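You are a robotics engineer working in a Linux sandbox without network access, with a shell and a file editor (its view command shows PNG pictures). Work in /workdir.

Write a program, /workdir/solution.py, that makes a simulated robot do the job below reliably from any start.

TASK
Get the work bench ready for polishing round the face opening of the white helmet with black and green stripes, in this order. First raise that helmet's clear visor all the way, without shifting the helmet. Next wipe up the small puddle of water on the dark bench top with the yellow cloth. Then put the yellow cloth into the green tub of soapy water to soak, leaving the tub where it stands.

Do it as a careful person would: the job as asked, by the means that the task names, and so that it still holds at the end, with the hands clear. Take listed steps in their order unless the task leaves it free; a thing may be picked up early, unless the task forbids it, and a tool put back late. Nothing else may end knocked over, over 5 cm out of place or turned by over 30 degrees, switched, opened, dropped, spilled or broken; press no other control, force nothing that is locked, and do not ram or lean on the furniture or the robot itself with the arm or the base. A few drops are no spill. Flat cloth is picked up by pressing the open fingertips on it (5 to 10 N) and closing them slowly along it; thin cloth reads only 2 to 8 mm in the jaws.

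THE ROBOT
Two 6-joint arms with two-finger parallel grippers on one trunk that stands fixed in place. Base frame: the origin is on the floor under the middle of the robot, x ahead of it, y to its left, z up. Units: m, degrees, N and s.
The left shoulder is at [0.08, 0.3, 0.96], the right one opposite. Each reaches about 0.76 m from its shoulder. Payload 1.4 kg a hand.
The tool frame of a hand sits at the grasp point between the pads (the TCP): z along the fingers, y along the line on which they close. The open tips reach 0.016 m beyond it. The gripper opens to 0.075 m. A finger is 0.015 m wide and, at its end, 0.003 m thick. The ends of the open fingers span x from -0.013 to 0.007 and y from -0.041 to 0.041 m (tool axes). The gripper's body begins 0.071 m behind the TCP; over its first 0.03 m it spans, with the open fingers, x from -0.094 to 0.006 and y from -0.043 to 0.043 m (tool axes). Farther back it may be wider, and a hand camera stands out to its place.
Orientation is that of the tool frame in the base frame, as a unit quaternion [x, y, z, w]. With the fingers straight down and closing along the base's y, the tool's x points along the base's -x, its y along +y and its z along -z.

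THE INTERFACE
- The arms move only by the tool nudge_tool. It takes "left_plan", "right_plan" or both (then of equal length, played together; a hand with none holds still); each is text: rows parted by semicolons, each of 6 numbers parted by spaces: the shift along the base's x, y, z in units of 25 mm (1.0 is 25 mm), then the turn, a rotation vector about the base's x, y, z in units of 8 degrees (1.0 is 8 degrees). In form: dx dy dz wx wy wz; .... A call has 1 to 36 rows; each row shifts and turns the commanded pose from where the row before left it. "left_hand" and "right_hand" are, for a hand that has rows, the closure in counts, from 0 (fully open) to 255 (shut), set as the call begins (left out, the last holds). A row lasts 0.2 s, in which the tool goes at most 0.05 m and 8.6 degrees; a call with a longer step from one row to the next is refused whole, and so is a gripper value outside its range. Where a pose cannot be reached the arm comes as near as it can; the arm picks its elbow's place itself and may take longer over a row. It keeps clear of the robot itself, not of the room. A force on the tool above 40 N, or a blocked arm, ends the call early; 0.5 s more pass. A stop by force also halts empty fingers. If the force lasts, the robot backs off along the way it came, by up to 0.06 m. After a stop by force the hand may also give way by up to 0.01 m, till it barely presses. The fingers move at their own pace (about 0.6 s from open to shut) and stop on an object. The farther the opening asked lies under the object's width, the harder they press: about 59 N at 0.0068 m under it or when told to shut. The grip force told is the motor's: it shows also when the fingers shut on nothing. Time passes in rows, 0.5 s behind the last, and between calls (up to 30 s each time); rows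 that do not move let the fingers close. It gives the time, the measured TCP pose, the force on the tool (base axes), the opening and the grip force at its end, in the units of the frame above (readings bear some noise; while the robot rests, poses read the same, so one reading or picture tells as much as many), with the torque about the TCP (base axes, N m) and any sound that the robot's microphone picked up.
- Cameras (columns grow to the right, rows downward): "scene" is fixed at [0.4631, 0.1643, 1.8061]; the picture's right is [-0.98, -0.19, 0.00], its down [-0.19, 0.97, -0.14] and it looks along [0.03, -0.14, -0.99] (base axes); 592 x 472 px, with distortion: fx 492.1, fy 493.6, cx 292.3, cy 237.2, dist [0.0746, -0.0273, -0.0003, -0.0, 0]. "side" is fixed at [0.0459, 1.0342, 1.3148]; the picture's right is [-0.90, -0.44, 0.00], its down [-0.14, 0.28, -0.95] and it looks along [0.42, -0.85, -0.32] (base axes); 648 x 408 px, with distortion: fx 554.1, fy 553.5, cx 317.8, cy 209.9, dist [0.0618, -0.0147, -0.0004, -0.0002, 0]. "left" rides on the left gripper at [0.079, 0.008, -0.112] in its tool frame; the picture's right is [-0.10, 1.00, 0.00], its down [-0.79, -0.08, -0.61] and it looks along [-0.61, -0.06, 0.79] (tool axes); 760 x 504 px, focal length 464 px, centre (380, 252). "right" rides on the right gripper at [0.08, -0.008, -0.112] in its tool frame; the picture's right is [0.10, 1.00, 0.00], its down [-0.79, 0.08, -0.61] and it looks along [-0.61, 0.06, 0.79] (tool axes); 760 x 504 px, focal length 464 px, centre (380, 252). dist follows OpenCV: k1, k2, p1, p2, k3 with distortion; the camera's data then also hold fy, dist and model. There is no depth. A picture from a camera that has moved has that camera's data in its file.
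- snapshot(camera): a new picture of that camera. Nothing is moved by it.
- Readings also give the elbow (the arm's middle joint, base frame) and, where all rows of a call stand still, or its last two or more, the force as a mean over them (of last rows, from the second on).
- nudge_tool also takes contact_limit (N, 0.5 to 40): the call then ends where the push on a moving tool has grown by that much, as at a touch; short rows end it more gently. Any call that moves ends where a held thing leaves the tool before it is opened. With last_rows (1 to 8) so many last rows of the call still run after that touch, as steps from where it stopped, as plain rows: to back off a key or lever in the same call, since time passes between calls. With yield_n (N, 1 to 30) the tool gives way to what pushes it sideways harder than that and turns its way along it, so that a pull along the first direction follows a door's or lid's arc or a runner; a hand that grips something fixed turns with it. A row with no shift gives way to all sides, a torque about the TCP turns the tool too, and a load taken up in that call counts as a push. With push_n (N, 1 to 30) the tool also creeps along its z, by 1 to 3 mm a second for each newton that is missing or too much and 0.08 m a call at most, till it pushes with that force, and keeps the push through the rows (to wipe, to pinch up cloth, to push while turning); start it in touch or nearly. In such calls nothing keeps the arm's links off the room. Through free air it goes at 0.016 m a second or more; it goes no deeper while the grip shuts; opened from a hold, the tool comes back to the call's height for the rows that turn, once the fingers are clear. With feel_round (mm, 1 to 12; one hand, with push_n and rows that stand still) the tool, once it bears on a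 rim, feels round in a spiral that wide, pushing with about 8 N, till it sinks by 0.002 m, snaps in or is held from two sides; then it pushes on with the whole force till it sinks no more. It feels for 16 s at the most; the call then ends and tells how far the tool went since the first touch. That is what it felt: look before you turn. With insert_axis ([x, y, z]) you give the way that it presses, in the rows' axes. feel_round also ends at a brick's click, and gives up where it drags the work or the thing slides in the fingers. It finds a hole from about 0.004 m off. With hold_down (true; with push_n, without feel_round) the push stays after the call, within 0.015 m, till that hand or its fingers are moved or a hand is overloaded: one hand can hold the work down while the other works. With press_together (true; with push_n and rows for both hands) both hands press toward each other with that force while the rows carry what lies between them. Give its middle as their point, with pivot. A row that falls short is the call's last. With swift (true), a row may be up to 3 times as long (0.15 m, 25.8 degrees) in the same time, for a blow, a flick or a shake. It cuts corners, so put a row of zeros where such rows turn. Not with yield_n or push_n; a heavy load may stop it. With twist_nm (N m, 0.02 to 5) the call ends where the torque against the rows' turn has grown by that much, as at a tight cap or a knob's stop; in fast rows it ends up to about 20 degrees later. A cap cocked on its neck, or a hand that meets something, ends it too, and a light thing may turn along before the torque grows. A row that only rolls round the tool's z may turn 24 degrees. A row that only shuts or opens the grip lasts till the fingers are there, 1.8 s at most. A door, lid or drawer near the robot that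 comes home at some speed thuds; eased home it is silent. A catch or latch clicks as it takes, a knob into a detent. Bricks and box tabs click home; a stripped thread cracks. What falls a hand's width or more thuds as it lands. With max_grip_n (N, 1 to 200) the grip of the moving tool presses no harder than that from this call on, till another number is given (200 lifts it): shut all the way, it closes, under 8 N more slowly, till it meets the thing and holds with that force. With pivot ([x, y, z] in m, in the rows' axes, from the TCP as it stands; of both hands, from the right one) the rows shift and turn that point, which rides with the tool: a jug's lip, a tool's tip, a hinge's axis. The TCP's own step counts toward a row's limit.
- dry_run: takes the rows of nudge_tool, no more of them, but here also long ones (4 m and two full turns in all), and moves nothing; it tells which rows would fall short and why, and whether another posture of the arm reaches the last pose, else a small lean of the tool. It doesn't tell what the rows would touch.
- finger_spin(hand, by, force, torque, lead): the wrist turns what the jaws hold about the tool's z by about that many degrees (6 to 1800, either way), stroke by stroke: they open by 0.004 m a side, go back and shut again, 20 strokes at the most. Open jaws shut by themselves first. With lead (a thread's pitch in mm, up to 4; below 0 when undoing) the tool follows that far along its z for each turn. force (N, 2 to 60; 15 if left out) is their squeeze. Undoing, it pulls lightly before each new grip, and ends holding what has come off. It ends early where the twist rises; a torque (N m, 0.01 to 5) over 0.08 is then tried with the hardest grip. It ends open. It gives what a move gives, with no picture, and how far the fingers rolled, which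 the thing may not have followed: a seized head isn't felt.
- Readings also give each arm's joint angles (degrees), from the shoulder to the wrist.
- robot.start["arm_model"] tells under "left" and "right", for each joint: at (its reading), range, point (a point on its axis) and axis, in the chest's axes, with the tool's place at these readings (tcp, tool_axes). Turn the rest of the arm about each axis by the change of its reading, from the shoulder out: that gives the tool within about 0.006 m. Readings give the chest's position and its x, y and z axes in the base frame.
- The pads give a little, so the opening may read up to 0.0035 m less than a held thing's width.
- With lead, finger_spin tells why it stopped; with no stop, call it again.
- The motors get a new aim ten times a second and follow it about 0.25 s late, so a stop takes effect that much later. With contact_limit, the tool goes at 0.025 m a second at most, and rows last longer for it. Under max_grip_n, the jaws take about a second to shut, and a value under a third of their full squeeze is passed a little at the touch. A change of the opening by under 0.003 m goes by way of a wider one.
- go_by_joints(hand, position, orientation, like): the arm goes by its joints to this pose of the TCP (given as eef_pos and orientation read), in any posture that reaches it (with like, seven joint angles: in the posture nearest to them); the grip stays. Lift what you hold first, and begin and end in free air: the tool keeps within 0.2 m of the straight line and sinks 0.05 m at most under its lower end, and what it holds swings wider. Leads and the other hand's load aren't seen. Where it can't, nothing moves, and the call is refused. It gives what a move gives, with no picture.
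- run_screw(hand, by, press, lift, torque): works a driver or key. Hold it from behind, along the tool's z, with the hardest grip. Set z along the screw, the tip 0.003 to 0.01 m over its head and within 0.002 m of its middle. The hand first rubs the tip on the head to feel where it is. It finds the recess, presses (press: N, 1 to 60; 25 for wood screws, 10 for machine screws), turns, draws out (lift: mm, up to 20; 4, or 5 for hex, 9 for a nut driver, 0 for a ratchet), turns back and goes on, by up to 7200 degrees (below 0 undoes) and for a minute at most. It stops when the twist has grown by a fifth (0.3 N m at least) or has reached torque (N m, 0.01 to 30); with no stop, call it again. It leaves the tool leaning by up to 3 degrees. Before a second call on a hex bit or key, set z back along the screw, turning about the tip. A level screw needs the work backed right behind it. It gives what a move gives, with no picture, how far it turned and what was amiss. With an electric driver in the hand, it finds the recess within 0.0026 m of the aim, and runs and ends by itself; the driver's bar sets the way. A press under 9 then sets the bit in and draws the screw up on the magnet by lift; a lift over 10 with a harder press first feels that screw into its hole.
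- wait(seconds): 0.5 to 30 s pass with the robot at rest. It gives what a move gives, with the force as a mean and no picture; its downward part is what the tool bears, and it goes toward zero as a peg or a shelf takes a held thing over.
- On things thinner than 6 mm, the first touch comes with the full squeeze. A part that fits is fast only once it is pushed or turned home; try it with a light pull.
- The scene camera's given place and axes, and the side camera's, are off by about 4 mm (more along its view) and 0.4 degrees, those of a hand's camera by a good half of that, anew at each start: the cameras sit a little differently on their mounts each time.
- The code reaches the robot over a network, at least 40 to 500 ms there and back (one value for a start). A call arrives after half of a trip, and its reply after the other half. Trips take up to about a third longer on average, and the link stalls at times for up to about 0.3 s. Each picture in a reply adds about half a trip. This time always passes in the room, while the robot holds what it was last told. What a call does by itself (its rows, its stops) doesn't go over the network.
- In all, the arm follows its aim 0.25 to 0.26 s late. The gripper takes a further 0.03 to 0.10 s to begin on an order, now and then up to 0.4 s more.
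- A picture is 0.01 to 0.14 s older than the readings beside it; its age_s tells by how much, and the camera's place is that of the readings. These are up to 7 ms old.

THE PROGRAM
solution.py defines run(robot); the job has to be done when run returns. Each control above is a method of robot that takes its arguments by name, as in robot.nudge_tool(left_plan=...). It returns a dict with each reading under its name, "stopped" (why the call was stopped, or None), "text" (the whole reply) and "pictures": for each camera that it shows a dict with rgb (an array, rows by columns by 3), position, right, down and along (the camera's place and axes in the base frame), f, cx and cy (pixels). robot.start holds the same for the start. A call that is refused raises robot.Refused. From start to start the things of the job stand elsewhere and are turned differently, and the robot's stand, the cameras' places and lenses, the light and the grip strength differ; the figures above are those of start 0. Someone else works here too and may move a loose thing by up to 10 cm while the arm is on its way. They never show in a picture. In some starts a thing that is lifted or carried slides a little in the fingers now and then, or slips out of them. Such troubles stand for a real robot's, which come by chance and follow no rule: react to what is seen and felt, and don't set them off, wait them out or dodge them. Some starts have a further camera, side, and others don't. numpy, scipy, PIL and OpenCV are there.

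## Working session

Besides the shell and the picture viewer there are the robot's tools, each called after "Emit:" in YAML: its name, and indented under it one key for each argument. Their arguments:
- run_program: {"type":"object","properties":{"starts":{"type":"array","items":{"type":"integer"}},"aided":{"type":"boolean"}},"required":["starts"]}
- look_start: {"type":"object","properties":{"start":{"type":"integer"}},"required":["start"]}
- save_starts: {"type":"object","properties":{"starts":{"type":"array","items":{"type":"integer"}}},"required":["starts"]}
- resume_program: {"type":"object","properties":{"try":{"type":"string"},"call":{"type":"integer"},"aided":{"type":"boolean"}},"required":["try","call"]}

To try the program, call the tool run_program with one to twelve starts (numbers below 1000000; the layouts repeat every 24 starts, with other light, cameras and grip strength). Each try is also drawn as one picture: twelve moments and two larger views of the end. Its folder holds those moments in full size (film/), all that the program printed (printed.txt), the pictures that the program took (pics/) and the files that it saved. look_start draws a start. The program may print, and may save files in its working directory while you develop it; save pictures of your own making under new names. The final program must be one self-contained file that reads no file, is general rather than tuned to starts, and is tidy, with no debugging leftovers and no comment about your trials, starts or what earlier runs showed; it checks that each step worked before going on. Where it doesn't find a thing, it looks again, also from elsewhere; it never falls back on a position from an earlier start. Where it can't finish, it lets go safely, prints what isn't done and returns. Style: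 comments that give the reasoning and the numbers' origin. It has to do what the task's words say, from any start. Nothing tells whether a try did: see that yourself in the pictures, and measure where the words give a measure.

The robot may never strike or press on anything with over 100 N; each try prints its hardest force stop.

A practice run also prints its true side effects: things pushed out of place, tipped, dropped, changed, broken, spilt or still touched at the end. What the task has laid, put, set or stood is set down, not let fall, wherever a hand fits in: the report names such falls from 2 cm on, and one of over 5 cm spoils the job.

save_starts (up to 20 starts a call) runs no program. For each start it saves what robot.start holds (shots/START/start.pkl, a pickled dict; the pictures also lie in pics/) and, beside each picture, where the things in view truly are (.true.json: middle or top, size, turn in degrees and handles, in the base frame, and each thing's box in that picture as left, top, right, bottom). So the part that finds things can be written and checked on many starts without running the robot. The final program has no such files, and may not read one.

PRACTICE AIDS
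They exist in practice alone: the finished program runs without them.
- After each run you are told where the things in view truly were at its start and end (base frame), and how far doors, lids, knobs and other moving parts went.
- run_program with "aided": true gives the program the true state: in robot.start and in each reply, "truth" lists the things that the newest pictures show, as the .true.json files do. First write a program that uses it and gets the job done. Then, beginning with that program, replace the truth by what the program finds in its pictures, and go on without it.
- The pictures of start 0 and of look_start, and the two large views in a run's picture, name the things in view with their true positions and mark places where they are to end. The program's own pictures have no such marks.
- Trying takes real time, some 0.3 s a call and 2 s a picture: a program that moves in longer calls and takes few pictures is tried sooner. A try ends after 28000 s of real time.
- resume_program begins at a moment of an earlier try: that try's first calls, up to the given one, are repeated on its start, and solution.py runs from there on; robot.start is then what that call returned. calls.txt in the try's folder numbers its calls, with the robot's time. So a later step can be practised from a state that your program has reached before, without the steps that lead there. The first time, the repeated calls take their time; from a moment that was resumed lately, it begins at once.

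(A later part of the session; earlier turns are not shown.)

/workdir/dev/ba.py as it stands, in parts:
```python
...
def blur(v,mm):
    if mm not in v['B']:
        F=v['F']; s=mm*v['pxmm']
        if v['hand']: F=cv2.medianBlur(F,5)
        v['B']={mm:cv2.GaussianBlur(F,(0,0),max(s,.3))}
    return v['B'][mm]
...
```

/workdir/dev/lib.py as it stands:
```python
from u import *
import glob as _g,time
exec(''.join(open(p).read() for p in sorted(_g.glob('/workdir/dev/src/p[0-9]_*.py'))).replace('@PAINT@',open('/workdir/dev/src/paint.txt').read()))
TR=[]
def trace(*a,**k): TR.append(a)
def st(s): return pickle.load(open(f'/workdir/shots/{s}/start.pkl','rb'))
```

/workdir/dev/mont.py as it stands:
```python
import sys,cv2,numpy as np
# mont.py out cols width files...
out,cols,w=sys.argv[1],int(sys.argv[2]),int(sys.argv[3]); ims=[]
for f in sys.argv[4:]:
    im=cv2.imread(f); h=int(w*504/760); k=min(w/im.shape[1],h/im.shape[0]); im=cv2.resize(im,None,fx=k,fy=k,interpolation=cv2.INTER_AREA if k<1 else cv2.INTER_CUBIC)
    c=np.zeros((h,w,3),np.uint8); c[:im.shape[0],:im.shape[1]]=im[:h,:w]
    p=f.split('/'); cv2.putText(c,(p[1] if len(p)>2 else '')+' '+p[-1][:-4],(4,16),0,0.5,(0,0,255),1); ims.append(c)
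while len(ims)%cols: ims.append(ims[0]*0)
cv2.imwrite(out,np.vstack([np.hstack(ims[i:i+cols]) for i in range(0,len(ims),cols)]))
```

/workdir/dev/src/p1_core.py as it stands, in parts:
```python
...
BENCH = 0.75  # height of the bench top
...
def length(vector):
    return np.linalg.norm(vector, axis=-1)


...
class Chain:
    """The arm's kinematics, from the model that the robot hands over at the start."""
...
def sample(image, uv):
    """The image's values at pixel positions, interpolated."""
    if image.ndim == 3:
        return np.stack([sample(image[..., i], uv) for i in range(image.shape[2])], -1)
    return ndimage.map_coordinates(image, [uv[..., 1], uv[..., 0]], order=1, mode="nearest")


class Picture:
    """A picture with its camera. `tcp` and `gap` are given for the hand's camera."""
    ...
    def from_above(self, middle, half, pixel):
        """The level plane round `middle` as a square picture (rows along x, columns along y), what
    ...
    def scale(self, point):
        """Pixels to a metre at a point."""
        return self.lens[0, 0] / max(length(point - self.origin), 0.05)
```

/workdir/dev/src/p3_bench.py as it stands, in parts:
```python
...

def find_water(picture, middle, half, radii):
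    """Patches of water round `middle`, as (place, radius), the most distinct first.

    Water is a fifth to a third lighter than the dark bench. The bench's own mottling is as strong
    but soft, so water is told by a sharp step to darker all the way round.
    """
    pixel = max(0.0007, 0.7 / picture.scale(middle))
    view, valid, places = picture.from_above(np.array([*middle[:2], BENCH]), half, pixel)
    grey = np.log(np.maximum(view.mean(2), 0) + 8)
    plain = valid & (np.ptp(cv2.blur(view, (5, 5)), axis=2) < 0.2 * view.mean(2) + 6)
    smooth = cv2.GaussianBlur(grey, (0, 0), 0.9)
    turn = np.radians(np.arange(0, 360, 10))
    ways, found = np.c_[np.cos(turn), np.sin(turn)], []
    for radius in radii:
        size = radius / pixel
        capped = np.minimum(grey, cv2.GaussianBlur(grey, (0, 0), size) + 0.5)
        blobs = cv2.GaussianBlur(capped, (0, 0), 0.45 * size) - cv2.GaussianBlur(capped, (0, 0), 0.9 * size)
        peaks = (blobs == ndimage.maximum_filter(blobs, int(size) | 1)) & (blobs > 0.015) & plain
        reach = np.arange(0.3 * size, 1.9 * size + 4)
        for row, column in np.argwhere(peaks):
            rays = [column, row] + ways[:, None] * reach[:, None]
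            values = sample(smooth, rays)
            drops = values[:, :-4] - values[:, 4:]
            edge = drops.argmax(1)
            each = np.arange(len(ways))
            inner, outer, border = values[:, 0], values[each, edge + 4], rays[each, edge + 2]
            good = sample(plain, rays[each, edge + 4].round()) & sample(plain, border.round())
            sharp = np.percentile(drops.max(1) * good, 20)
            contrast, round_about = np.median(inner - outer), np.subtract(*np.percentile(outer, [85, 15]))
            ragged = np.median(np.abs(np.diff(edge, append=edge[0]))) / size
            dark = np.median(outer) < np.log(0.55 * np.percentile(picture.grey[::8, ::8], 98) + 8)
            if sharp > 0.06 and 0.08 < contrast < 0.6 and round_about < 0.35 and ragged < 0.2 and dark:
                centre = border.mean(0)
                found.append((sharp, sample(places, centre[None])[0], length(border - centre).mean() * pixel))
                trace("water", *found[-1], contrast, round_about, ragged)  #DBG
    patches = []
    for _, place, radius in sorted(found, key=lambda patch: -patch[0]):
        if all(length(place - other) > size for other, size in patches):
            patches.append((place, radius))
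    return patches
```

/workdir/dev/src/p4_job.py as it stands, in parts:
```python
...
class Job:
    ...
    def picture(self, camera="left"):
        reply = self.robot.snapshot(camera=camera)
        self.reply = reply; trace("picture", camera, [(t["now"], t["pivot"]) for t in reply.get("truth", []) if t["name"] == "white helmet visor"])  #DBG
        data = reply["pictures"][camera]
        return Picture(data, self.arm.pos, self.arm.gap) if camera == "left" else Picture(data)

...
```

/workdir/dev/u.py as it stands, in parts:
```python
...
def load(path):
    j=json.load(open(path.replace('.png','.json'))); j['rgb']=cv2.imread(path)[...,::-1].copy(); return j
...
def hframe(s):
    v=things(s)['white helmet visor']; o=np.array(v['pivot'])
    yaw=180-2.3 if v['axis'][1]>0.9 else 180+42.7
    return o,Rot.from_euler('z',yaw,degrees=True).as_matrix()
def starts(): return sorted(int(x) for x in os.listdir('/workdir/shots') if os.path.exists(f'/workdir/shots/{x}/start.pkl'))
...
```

View /workdir/dev/z.png

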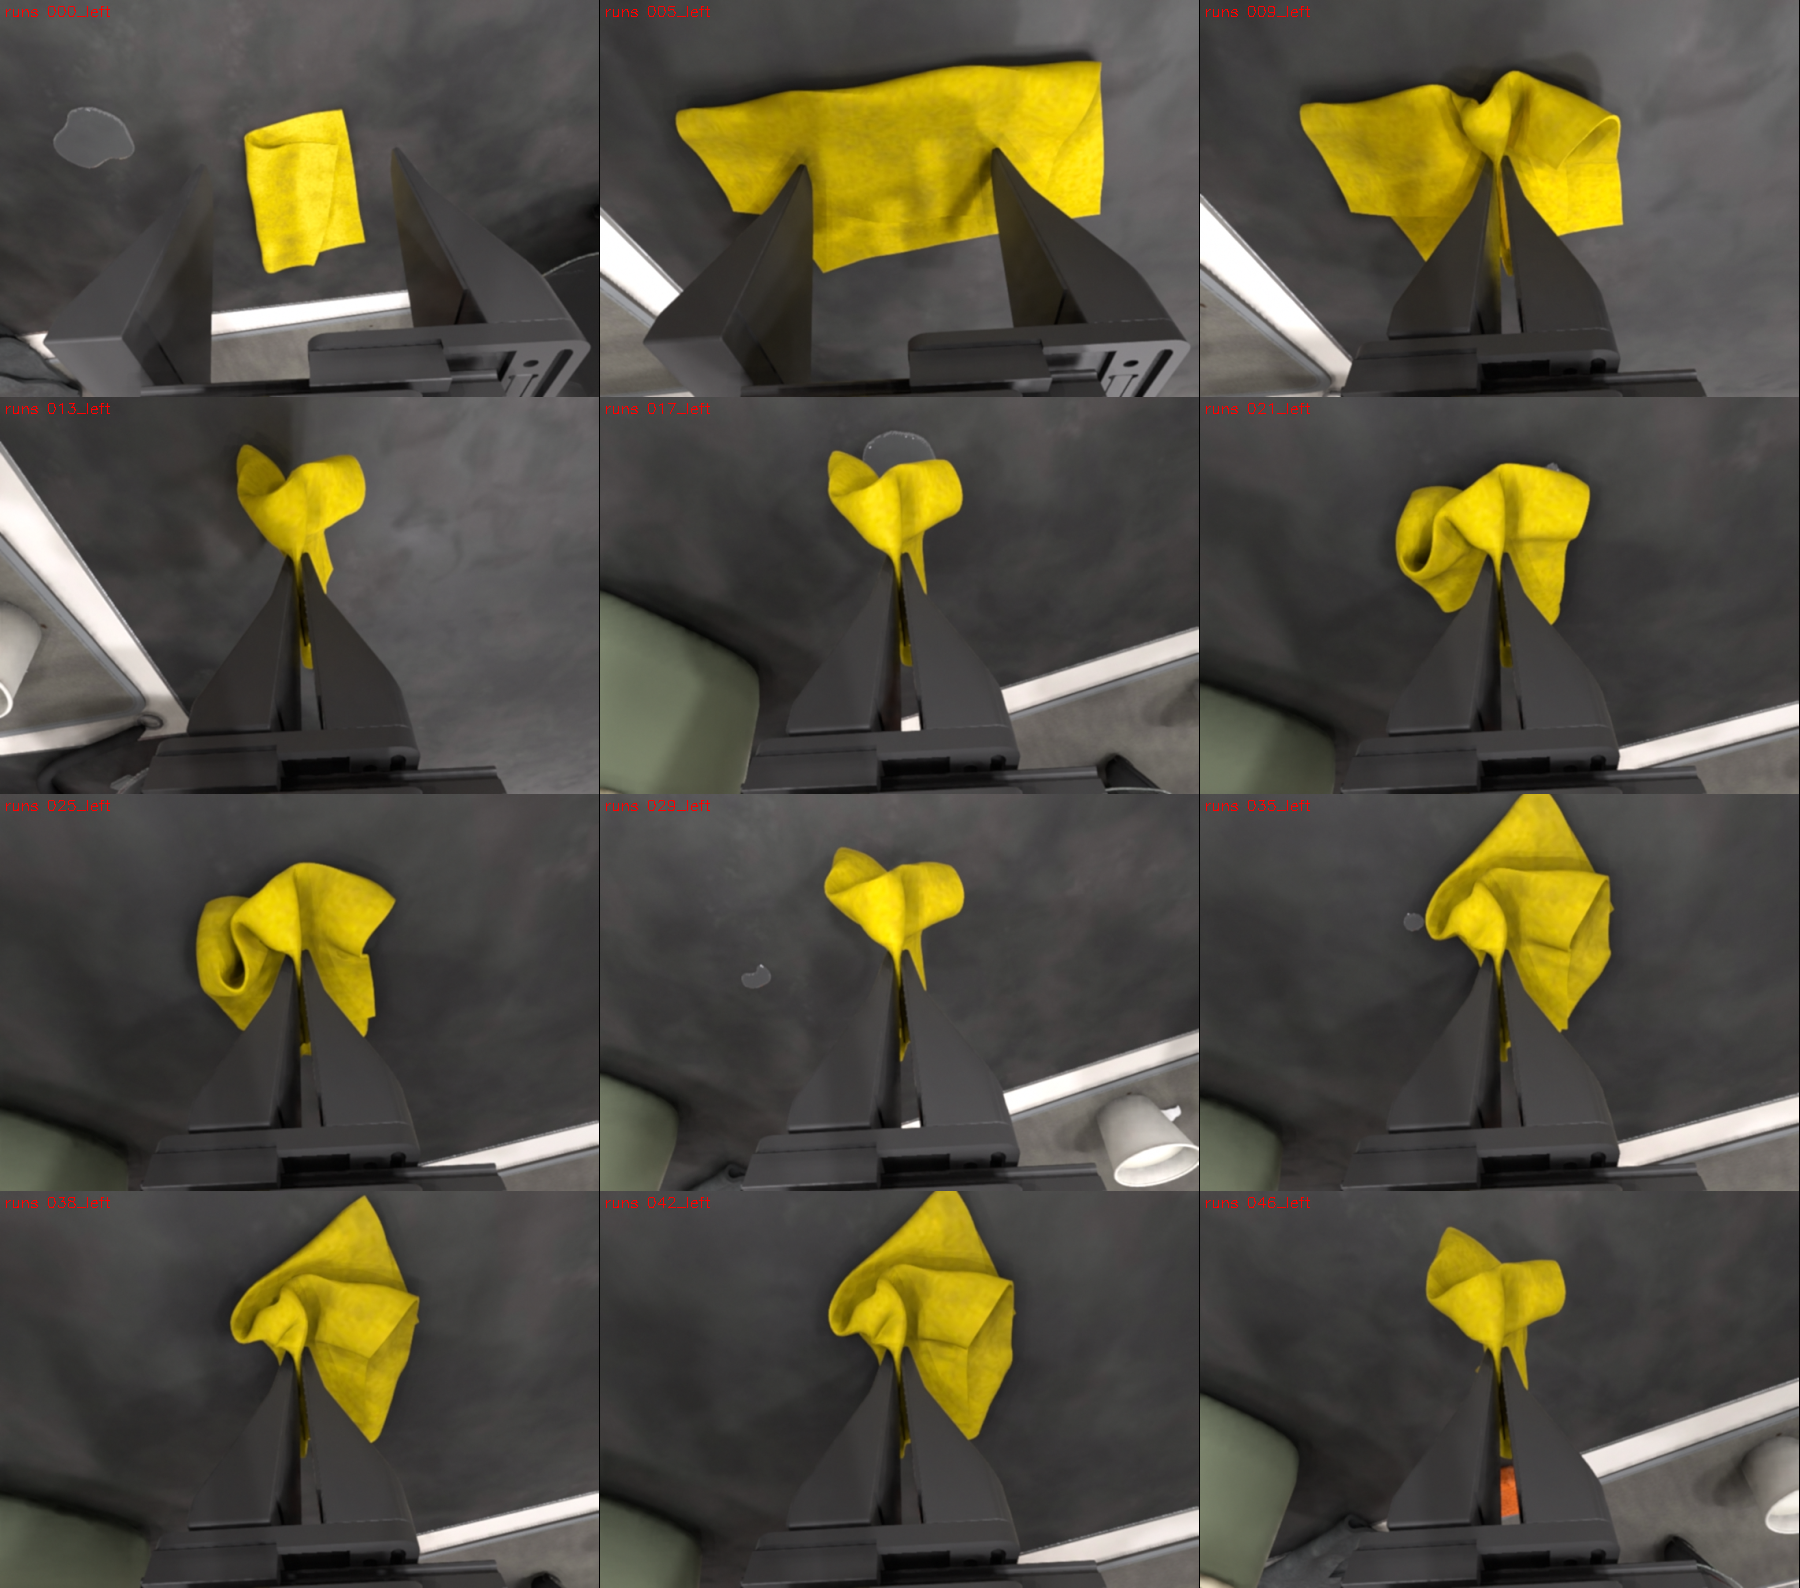

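```bash
cd /workdir/dev && python - <<'E'
s=open('src/p3_bench.py').read()
i=s.index('def find_water')
s=s[:i]+'''def find_water(picture, middle, half, radii):
    """The most distinct patch of water within `half` of `middle`, as (place, radius), or None.

    Water is a fifth to a third lighter than the dark bench. The bench's own mottling is as strong
    but soft, so water is told by a sharp step all the way round, with no steps in it or near it.
    """
    pixel = max(0.0005, 0.7 / picture.scale(middle))
    view, valid, places = picture.from_above(np.array([*middle[:2], BENCH]), half + 2 * max(radii), pixel)
    grey = np.log(np.maximum(view.mean(2), 0) + 8)
    smooth = cv2.GaussianBlur(grey, (0, 0), 0.9)
    plain = valid & (np.ptp(cv2.blur(view, (5, 5)), axis=2) < 0.2 * view.mean(2) + 6)
    turn = np.radians(np.arange(0, 360, 10))
    ways, best = np.c_[np.cos(turn), np.sin(turn)], (1.0, None)
    for radius in radii:
        size = radius / pixel
        capped = np.minimum(grey, cv2.GaussianBlur(grey, (0, 0), size) + 0.5)  # glints must not count
        blobs = cv2.GaussianBlur(capped, (0, 0), 0.45 * size) - cv2.GaussianBlur(capped, (0, 0), 0.9 * size)
        peaks = (blobs == ndimage.maximum_filter(blobs, int(size) | 1)) & (blobs > 0.01) & plain
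        reach = np.arange(0, 2.8 * size + 12)
        for row, column in np.argwhere(peaks & (length((places - middle)[..., :2]) < half)):
            rays = [column, row] + ways[:, None] * reach[:, None]
            values, good = sample(smooth, rays), sample(plain, rays.round())
            drops = (values[:, :-4] - values[:, 4:]) * (good[:, :-4] & good[:, 4:])
            edge = np.argmax(drops * (np.abs(reach[2:-2] - 1.1 * size) < 0.8 * size), axis=1)
            each, beyond = np.arange(len(ways)), np.arange(drops.shape[1]) - edge[:, None]
            step = drops[each, edge]
            clutter = np.abs(values[:, :-4] - values[:, 4:]) * ((np.abs(beyond) > 5) & (beyond < size + 8))
            distinct = np.percentile(step, 20) / (np.percentile(clutter.max(1), 75) + 0.01)
            border = rays[each, edge + 2]
            found = sample(places, border.mean(0)[None])[0], length(border - border.mean(0)).mean() * pixel
            trace("water", distinct, *found, np.percentile(step, 20), np.median(step), np.median(np.abs(np.diff(edge, append=edge[0]))) / size) if distinct > 0.7 else 0  #DBG
            if distinct > best[0] and np.median(step) < 0.6:
                best = distinct, found
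    return best[1]


'''
open('src/p3_bench.py','w').write(s)
E
cat > t15.py <<'E'
from lib import *
for s in starts():
    S=st(s); o,R=hframe(s); pd=o+R@[.469,.031,-.126]
    for c in sys.argv[1:]:
        p=Picture(S['pictures'][c]) if c!='left' else Picture(S['pictures'][c],np.array(S['left_eef_pos']),0.075)
        t0=time.time(); TR.clear(); w=find_water(p,np.array([.4,.2,.75]),.5,(.018,.028))
        ok=[a for a in TR if length(a[2]-pd)<.03]; bad=[a for a in TR if length(a[2]-pd)>=.03]
        f=lambda a:'%.2f %s r%.3f s%.2f m%.2f g%.2f'%(a[1],((a[2]-pd)[:2]*1000).round(),*a[3:])
        print(s,c,'%.1fs'%(time.time()-t0),ok and f(max(ok,key=lambda a:a[1])),'| bad',bad and f(max(bad,key=lambda a:a[1])))
E
python t15.py scene
```

```text
0 scene 2.1s 2.09 [-6.  3.] r0.026 s0.17 m0.22 g0.05 | bad 2.35 [ 247. -165.] r0.032 s0.42 m0.63 g0.11
1 scene 1.2s 3.09 [-2.  5.] r0.026 s0.22 m0.29 g0.06 | bad 2.52 [298.  65.] r0.030 s0.40 m0.66 g0.06
2 scene 0.9s 2.35 [-16.   1.] r0.023 s0.19 m0.23 g0.10 | bad 2.43 [ 245. -166.] r0.030 s0.45 m0.73 g0.06
3 scene 1.1s 3.21 [ 1. 12.] r0.020 s0.24 m0.30 g0.10 | bad 5.13 [-248.  338.] r0.019 s0.67 m1.03 g0.10
5 scene 1.1s 2.96 [-4.  9.] r0.026 s0.20 m0.22 g0.00 | bad 2.45 [ 253. -159.] r0.032 s0.41 m0.70 g0.06
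6 scene 1.2s 2.68 [-1.  3.] r0.026 s0.19 m0.27 g0.00 | bad 4.29 [ 443. -105.] r0.012 s0.63 m0.76 g0.09
7 scene 0.9s 2.92 [0. 3.] r0.026 s0.23 m0.27 g0.06 | bad 2.55 [ 254. -163.] r0.032 s0.39 m0.60 g0.11
8 scene 0.8s 2.36 [-8.  1.] r0.026 s0.17 m0.20 g0.00 | bad 3.01 [ 248. -172.] r0.030 s0.43 m0.73 g0.09
9 scene 0.9s 1.92 [3. 4.] r0.026 s0.14 m0.22 g0.08 | bad 2.86 [ 258. -162.] r0.034 s0.46 m0.75 g0.08
10 scene 1.4s 2.73 [-5.  1.] r0.026 s0.23 m0.26 g0.06 | bad 2.72 [246. 526.] r0.007 s0.37 m0.57 g0.00
11 scene 1.0s 2.05 [4. 7.] r0.026 s0.16 m0.22 g0.07 | bad 2.79 [-256.  376.] r0.031 s0.54 m0.76 g0.07
12 scene 1.0s 2.33 [-2. -4.] r0.026 s0.18 m0.19 g0.06 | bad 3.51 [197. 556.] r0.009 s0.48 m0.60 g0.00
13 scene 0.8s 2.37 [ 7. -6.] r0.026 s0.17 m0.21 g0.03 | bad 3.30 [ 450. -114.] r0.013 s0.66 m0.77 g0.00
14 scene 1.7s 1.70 [ 7. 13.] r0.024 s0.15 m0.19 g0.05 | bad 2.23 [ 261. -159.] r0.034 s0.46 m0.78 g0.05
15 scene 0.9s 2.88 [-0.  4.] r0.026 s0.26 m0.28 g0.07 | bad 3.13 [ 254. -162.] r0.030 s0.46 m0.74 g0.07
17 scene 1.3s 2.61 [-6. -2.] r0.026 s0.19 m0.24 g0.06 | bad 2.88 [ 248. -167.] r0.032 s0.45 m0.75 g0.06
18 scene 2.1s 1.41 [-10.   2.] r0.027 s0.12 m0.18 g0.05 | bad 4.02 [ 440. -104.] r0.012 s0.64 m0.72 g0.08
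19 scene 1.7s 3.42 [3. 3.] r0.026 s0.25 m0.28 g0.05 | bad 2.21 [-245. -322.] r0.026 s0.31 m0.59 g0.11
20 scene 1.1s 2.71 [-4.  6.] r0.026 s0.23 m0.28 g0.05 | bad 2.09 [ 248. -161.] r0.032 s0.38 m0.66 g0.11
21 scene 1.1s 2.59 [ 5. -7.] r0.026 s0.20 m0.23 g0.06 | bad 3.29 [-247. -227.] r0.027 s0.37 m0.76 g0.12
```

```bash
cd /workdir/dev && python - <<'E'
s=open('src/p3_bench.py').read()
i=s.index('def find_water')
s=s[:i]+'''def outline_patch(lightness, plain, centre, size):
    """Follow 36 rays from `centre` to the steepest fall in lightness, near `size` pixels out.
    Returns these points, the fall at each, and the greatest change elsewhere on each ray."""
    turn, reach = np.radians(np.arange(0, 360, 10)), np.arange(0, 2.8 * size + 12)
    rays = centre + np.c_[np.cos(turn), np.sin(turn)][:, None] * reach[:, None]
    values, good = sample(lightness, rays), sample(plain, rays.round())
    falls = values[:, :-4] - values[:, 4:]  # an edge is 4 pixels wide
    usable = falls * (good[:, :-4] & good[:, 4:] & (np.abs(reach[2:-2] - 1.1 * size) < 0.8 * size))
    each, edge = np.arange(len(turn)), usable.argmax(1)
    beyond = np.arange(falls.shape[1]) - edge[:, None]
    clutter = np.abs(falls) * ((np.abs(beyond) > 5) & (beyond < size + 8))
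    return rays[each, edge + 2], usable[each, edge], clutter.max(1)


def find_water(picture, middle, half, radii):
    """The most distinct patch of water within `half` of `middle`, as (place, radius), or None.

    Water is a fifth to a third lighter than the dark bench. The bench's own mottling is as strong
    but soft, so water is told by a sharp step all the way round, with no steps in it or near it.
    """
    pixel = max(0.0005, 0.7 / picture.scale(middle))
    view, valid, places = picture.from_above(np.array([*middle[:2], BENCH]), half + 2 * max(radii), pixel)
    grey = np.log(np.maximum(view.mean(2), 0) + 8)
    lightness = cv2.GaussianBlur(grey, (0, 0), 0.9)
    plain = valid & (np.ptp(cv2.blur(view, (5, 5)), axis=2) < 0.2 * view.mean(2) + 6)
    near, best = length((places - middle)[..., :2]) < half, (1.0, None)
    for size in np.array(radii) / pixel:
        capped = np.minimum(grey, cv2.GaussianBlur(grey, (0, 0), size) + 0.5)  # glints must not count
        blobs = cv2.GaussianBlur(capped, (0, 0), 0.45 * size) - cv2.GaussianBlur(capped, (0, 0), 0.9 * size)
        for peak in np.argwhere((blobs == ndimage.maximum_filter(blobs, int(size) | 1)) & (blobs > 0.01) & plain & near):
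            centre, radius = peak[::-1], size
            for _ in range(3):
                border, step, clutter = outline_patch(lightness, plain, centre, radius)
                centre = border.mean(0)
                radius = length(border - centre).mean()
            distinct = np.percentile(step, 20) / (np.percentile(clutter, 75) + 0.01)
            trace("water", distinct, sample(places, centre[None])[0], radius * pixel, np.percentile(step, 20), np.median(step), np.percentile(clutter, 75)) if distinct > 0.6 and np.median(step) < 0.5 and radius > 0.6 * size else 0  #DBG
            # Light things on a dark ground step by over 0.55 (in the logarithm).
            if distinct > best[0] and np.median(step) < 0.5 and radius > 0.6 * size:
                best = distinct, (sample(places, centre[None])[0], radius * pixel)
    return best[1]


'''
open('src/p3_bench.py','w').write(s)
E
python t15.py scene
```

```text
0 scene 1.1s 2.37 [-7.  1.] r0.026 s0.18 m0.22 g0.07 | bad 1.17 [235. 227.] r0.024 s0.28 m0.43 g0.23
1 scene 0.6s 3.07 [-1.  5.] r0.026 s0.22 m0.28 g0.06 | bad 1.10 [ 245. -350.] r0.027 s0.33 m0.47 g0.29
2 scene 0.7s 2.70 [-11.   7.] r0.025 s0.19 m0.24 g0.06 | bad 1.23 [236. 130.] r0.029 s0.22 m0.46 g0.17
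3 scene 0.7s 2.85 [ 0. -1.] r0.026 s0.30 m0.33 g0.10 | bad 1.23 [-253. -238.] r0.021 s0.24 m0.42 g0.18
5 scene 1.0s 2.96 [-5.  9.] r0.026 s0.20 m0.22 g0.06 | bad 1.50 [242. 146.] r0.027 s0.29 m0.49 g0.18
6 scene 1.0s 2.98 [ 7. -2.] r0.025 s0.21 m0.25 g0.06 | bad 1.06 [332.  -3.] r0.030 s0.25 m0.36 g0.22
7 scene 0.9s 2.96 [ 1. -1.] r0.026 s0.24 m0.26 g0.07 | bad 1.19 [245. 171.] r0.026 s0.24 m0.43 g0.19
8 scene 1.2s 2.55 [-9.  6.] r0.024 s0.17 m0.22 g0.05 | bad 1.57 [240. 139.] r0.026 s0.25 m0.47 g0.15
9 scene 0.9s 1.91 [0. 4.] r0.026 s0.13 m0.22 g0.06 | bad 1.29 [246. 267.] r0.025 s0.28 m0.50 g0.21
10 scene 1.5s 3.05 [-7.  2.] r0.026 s0.24 m0.26 g0.07 | bad 1.18 [239. 149.] r0.027 s0.23 m0.43 g0.18
11 scene 1.2s 2.18 [3. 5.] r0.026 s0.16 m0.23 g0.07 | bad 0.98 [-409.  365.] r0.020 s0.18 m0.20 g0.17
12 scene 1.3s 2.74 [ -1. -10.] r0.025 s0.18 m0.19 g0.05 | bad 1.39 [241. 125.] r0.027 s0.23 m0.44 g0.15
13 scene 1.1s 2.55 [ 5. -6.] r0.026 s0.17 m0.22 g0.06 | bad 1.28 [178. 175.] r0.028 s0.27 m0.44 g0.20
14 scene 1.9s 1.80 [7. 7.] r0.026 s0.15 m0.19 g0.07 | bad 1.08 [251. 285.] r0.020 s0.24 m0.49 g0.21
15 scene 1.3s 3.08 [-2. 12.] r0.025 s0.24 m0.28 g0.07 | bad 1.36 [244. 173.] r0.024 s0.25 m0.50 g0.17
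17 scene 1.7s 2.62 [-6. -2.] r0.026 s0.19 m0.24 g0.06 | bad 1.41 [239. 189.] r0.029 s0.29 m0.47 g0.20
18 scene 1.5s 1.54 [3. 2.] r0.026 s0.11 m0.17 g0.06 | bad 1.10 [ 379. -200.] r0.012 s0.26 m0.36 g0.23
19 scene 1.4s 3.28 [3. 2.] r0.026 s0.25 m0.28 g0.07 | bad 2.06 [-245. -128.] r0.023 s0.22 m0.35 g0.10
20 scene 1.2s 3.02 [-5.  4.] r0.026 s0.23 m0.28 g0.07 | bad 1.39 [239. 330.] r0.020 s0.34 m0.46 g0.24
21 scene 1.2s 2.88 [ 4. -8.] r0.026 s0.20 m0.23 g0.06 | bad 1.70 [247. 260.] r0.019 s0.35 m0.47 g0.19
```

```bash
cd /workdir/dev && python - <<'E'
s=open('src/p3_bench.py').read()
s=s.replace('''            # Light things on a dark ground step by over 0.55 (in the logarithm).
            if distinct > best[0] and np.median(step) < 0.5 and radius > 0.6 * size:
''','''            # In the logarithm, water steps by 0.15 to 0.35 and the bench round it by under 0.1.
            if distinct > best[0] and np.median(step) < 0.5 and np.percentile(clutter, 75) < 0.14 and radius > 0.6 * size:
''')
open('src/p3_bench.py','w').write(s)
E
python - <<'E'
import os; os.chdir('/workdir/dev')
from lib import *
o,R=hframe(0); pd=o+R@[.469,.031,-.126]
for n in ('000','013','017','029','035','038','046','051'):
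    d=load(f'/workdir/runs/007_start0/pics/{n}_left.png'); p=Picture(d,np.zeros(3),0.075 if n=='000' else 0)
    t0=time.time(); TR.clear(); w=find_water(p,pd,.09,(.003,.005,.008,.013,.022))
    print(n,'%.1fs'%(time.time()-t0),w,[(round(a[1],2),((a[2]-pd)[:2]*1000).round(),round(a[3],4),round(a[4],2),round(a[6],2)) for a in sorted(TR,key=lambda a:-a[1])[:4]])
E
python t15.py side | cut -c1-150
```

```text
000 0.9s (array([0.415 , 0.1587, 0.75  ]), np.float64(0.0021260487443683696)) [(np.float32(2.37), array([-17.,  11.]), np.float64(0.0021), np.float32(0.15), np.float32(0.06)), (np.float32(2.3), array([-1., 19.]), np.float64(0.0019), np.float32(0.11), np.float32(0.04)), (np.float32(2.1), array([ 6., 19.]), np.float64(0.0019), np.float32(0.09), np.float32(0.03)), (np.float32(2.04), array([-21.,   4.]), np.float64(0.0021), np.float32(0.15), np.float32(0.06))]
013 0.4s None []
017 0.5s (array([0.405 , 0.1404, 0.75  ]), np.float64(0.002139161819917904)) [(np.float32(3.98), array([-27.,  -7.]), np.float64(0.0021), np.float32(0.23), np.float32(0.05)), (np.float32(1.25), array([-42., -17.]), np.float64(0.0021), np.float32(0.05), np.float32(0.03)), (np.float32(0.74), array([-28., -61.]), np.float64(0.0049), np.float32(0.02), np.float32(0.02)), (np.float32(0.72), array([-29., -60.]), np.float64(0.0042), np.float32(0.02), np.float32(0.02))]
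029 0.6s (array([0.4492, 0.1182, 0.75  ]), np.float64(0.00882845251248032)) [(np.float32(5.14), array([ 17., -30.]), np.float64(0.0088), np.float32(0.3), np.float32(0.05)), (np.float32(4.98), array([ 17., -33.]), np.float64(0.0068), np.float32(0.29), np.float32(0.05)), (np.float32(3.54), array([ 16., -21.]), np.float64(0.0068), np.float32(0.21), np.float32(0.05)), (np.float32(3.31), array([ 17., -27.]), np.float64(0.0094), np.float32(0.3), np.float32(0.08))]
035 0.9s None [(np.float32(1.37), array([ 17., -27.]), np.float64(0.0038), np.float32(0.29), np.float32(0.2)), (np.float32(0.98), array([ 16., -27.]), np.float64(0.0037), np.float32(0.29), np.float32(0.29)), (np.float32(0.94), array([ 16., -26.]), np.float64(0.0037), np.float32(0.3), np.float32(0.31)), (np.float32(0.76), array([ 62., -60.]), np.float64(0.0045), np.float32(0.02), np.float32(0.02))]
038 0.8s None [(np.float32(0.99), array([ 7., 88.]), np.float64(0.0018), np.float32(0.04), np.float32(0.03)), (np.float32(0.66), array([ 2., 85.]), np.float64(0.0022), np.float32(0.02), np.float32(0.02))]
046 0.9s None [(np.float32(0.85), array([-12.,  -1.]), np.float64(0.0036), np.float32(0.03), np.float32(0.03)), (np.float32(0.81), array([ 62., -12.]), np.float64(0.0018), np.float32(0.04), np.float32(0.04)), (np.float32(0.81), array([-12.,  -1.]), np.float64(0.0037), np.float32(0.03), np.float32(0.03)), (np.float32(0.76), array([ 39., -31.]), np.float64(0.0035), np.float32(0.02), np.float32(0.02))]
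051 0.4s None []
0 side 4.7s 4.15 [6. 2.] r0.026 s0.33 m0.36 g0.07 | bad 0.90 [-391. -145.] r0.015 s0.21 m0.33 g0.22
1 side 1.2s [] | bad 1.18 [-193. -485.] r0.025 s0.21 m0.40 g0.17
2 side 2.0s 0.62 [-7.  2.] r0.027 s0.28 m0.39 g0.45 | bad 0.99 [236. 192.] r0.029 s0.18 m0.30 g0.17
3 side 0.7s 2.34 [-3. 18.] r0.026 s0.36 m0.40 g0.14 | bad 1.73 [184. 275.] r0.013 s0.35 m0.42 g0.19
5 side 1.3s 4.58 [ 5. -6.] r0.026 s0.32 m0.42 g0.06 | bad 1.08 [ 215. -247.] r0.016 s0.25 m0.42 g0.22
6 side 0.5s 1.50 [-25.   6.] r0.026 s0.25 m0.33 g0.15 | bad 1.37 [-30.   8.] r0.026 s0.26 m0.35 g0.18
7 side 1.1s 1.60 [-9. 19.] r0.025 s0.23 m0.31 g0.13 | bad 1.23 [319. 375.] r0.015 s0.25 m0.32 g0.20
8 side 1.6s 2.32 [-13.  21.] r0.025 s0.22 m0.29 g0.08 | bad 1.75 [-456.   94.] r0.021 s0.32 m0.46 g0.17
9 side 0.6s 4.06 [ 10. -12.] r0.026 s0.29 m0.41 g0.06 | bad 0.91 [259.  -9.] r0.026 s0.22 m0.49 g0.24
10 side 0.8s 4.10 [ 11. -24.] r0.027 s0.31 m0.35 g0.07 | bad 1.69 [496.  83.] r0.017 s0.18 m0.31 g0.10
11 side 1.1s 3.71 [-2.  1.] r0.027 s0.29 m0.34 g0.07 | bad 1.08 [-382.  -85.] r0.019 s0.23 m0.29 g0.20
12 side 1.0s 1.77 [-8.  8.] r0.025 s0.23 m0.28 g0.12 | bad 1.16 [240. 206.] r0.025 s0.25 m0.41 g0.20
13 side 0.9s 2.16 [-17.   4.] r0.025 s0.21 m0.28 g0.09 | bad 1.14 [228. 121.] r0.028 s0.28 m0.43 g0.23
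14 side 1.3s [] | bad 1.64 [-131.  -23.] r0.012 s0.13 m0.16 g0.07
15 side 1.2s 4.90 [-3.  8.] r0.026 s0.35 m0.41 g0.06 | bad 2.40 [  70. -301.] r0.017 s0.30 m0.46 g0.12
17 side 1.0s 4.18 [ 4. -6.] r0.027 s0.33 m0.44 g0.07 | bad 0.72 [319.  88.] r0.011 s0.17 m0.22 g0.22
18 side 1.0s [] | bad 0.95 [357.  -5.] r0.012 s0.12 m0.14 g0.12
19 side 1.1s 3.68 [ 0. -4.] r0.027 s0.23 m0.29 g0.05 | bad 1.03 [250.   5.] r0.030 s0.28 m0.43 g0.26
20 side 0.9s 2.25 [-6.  5.] r0.025 s0.25 m0.32 g0.10 | bad 2.11 [-391.  -64.] r0.014 s0.29 m0.45 g0.13
21 side 0.9s [] | bad 1.49 [243. 171.] r0.025 s0.28 m0.45 g0.18
```

```bash
cd /workdir/dev && P=../runs/007_start0/pics; python mont.py z.png 3 600 $P/051_left.png $P/056_left.png $P/060_left.png $P/064_left.png $P/058_scene.png $P/066_scene.png; cat ../runs/007_start0/printed.txt | tail -25 | cut -c1-220; python - <<'E'
import os; os.chdir('/workdir/dev')
from lib import *
c=Chain(st(0),'left'); print(c.limits, c.points)
E
```

```text
    ([0.442, 0.141, 0.758], 0.78, [0.753, 0.755, 0.751, 0.751])
 l t 33.1 at [0.4287 0.245  0.8409] err [ -3.3  -1.  -19.1] [0.1 1.1 0.4] F [-0.2, -0.6, -2.5] gap 0.0031 36.0  
joints l t 34.2 at [0.4285 0.2455 0.8533] err [-3.5 -0.5 -6.7] [0.1 1.1 0.4] F [0.4, -0.5, -2.2] gap 0.0031 36.2  
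    ([0.432, 0.241, 0.818], 0.859, [0.821, 0.82, 0.778, 0.79])
 l t 38.4 at [0.4727 0.1483 0.7841] err [0.7 2.3 4.1] [-0.3 -0.2  0.2] F [-6.7, 3.5, 1.7] gap 0.0031 36.3  
press l t 41.0 at [0.4752 0.147  0.7688] err [  3.2   1.  -11.2] [-0.5 -0.6  0.2] F [-0.2, 1.8, 4.9] gap 0.0031 35.6  
    ([0.476, 0.157, 0.757], 0.776, [0.755, 0.753, 0.761, 0.767])
wipe l t 44.7 at [0.4253 0.1405 0.7673] err [33.3 -5.5 -1.5] [-1.9 -6.7  0.2] F [6.8, 0.2, 9.1] gap 0.0031 36.2  
    ([0.432, 0.151, 0.757], 0.778, [0.758, 0.753, 0.763, 0.765])
wipe l t 48.3 at [0.4661 0.1445 0.7684] err [-5.9 -1.5 -0.4] [-0.2  0.8  0.2] F [-8.7, 2.8, 6.9] gap 0.0031 35.5  
    ([0.467, 0.153, 0.756], 0.775, [0.76, 0.752, 0.762, 0.765])
 l t 51.2 at [0.4679 0.1945 0.8523] err [ -4.1  -1.5 -26.1] [-0.1  1.3  0.3] F [-3.4, -0.1, -2.5] gap 0.0031 35.8  
joints l t 52.3 at [0.4687 0.1944 0.8694] err [-3.3 -1.6 -9. ] [-0.1  1.4  0.3] F [0.4, -0.8, -2.3] gap 0.0031 36.6  
    ([0.471, 0.191, 0.835], 0.875, [0.829, 0.817, 0.79, 0.818])
 l t 55.7 at [0.4724 0.1472 0.9848] err [ 0.4  1.2 -4. ] [-0.1  0.7  0.1] F [6.6, -1.4, 1.7] gap 0.0031 35.7  
 l t 58.3 at [ 0.4739 -0.0916  0.9655] err [-1.1  3.4  1.5] [0.  0.3 0.7] F [1.2, -0.8, 1.6] gap 0.003 35.8  
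    ([0.489, -0.109, 0.941], 0.994, [0.959, 0.941, 0.94, 0.939])
 l t 62.5 at [ 0.4764 -0.0946  0.8391] err [1.4 0.4 5.1] [-0.4 -0.3  0.4] F [-9.6, 8.4, -1.9] gap 0.003 36.0  
    ([0.489, -0.106, 0.81], 0.858, [0.82, 0.82, 0.809, 0.818])
 l t 66.0 at [ 0.4763 -0.0949  0.8392] err [1.3 0.1 5.2] [-0.4 -0.3  0.4] F [-4.2, 4.9, -0.1] gap 0.0371 0.0  
    ([0.491, -0.11, 0.778], 0.82, [0.782, 0.76, 0.773, 0.786])
 l t 68.9 at [ 0.4757 -0.0932  0.9348] err [ 0.7  1.8 -9.2] [0.8 0.8 0.3] F [5.5, -5.3, 0.6] gap 0.0371 0.0  
    ([0.491, -0.11, 0.778], 0.82, [0.782, 0.76, 0.773, 0.786])
 l t 74.1 at [0.3977 0.2966 0.9946] err [-2.3 -3.4 -5.4] [-0.   0.7  0.1] F [1.8, -0.5, -0.9] gap 0.0371 0.0  
    ([0.491, -0.11, 0.778], 0.82, [0.782, 0.76, 0.773, 0.786])
[[-148.  173.]
 [ -88.  118.]
 [   2.  175.]
 [ -88.   88.]
 [   2.  178.]
 [-118.  118.]] [[0.0601 0.2999 0.9192]
 [0.0801 0.2998 0.9601]
 [0.1987 0.2992 1.196 ]
 [0.4409 0.298  1.1256]
 [0.4804 0.2978 1.0515]
 [0.4409 0.2983 1.0163]]
```

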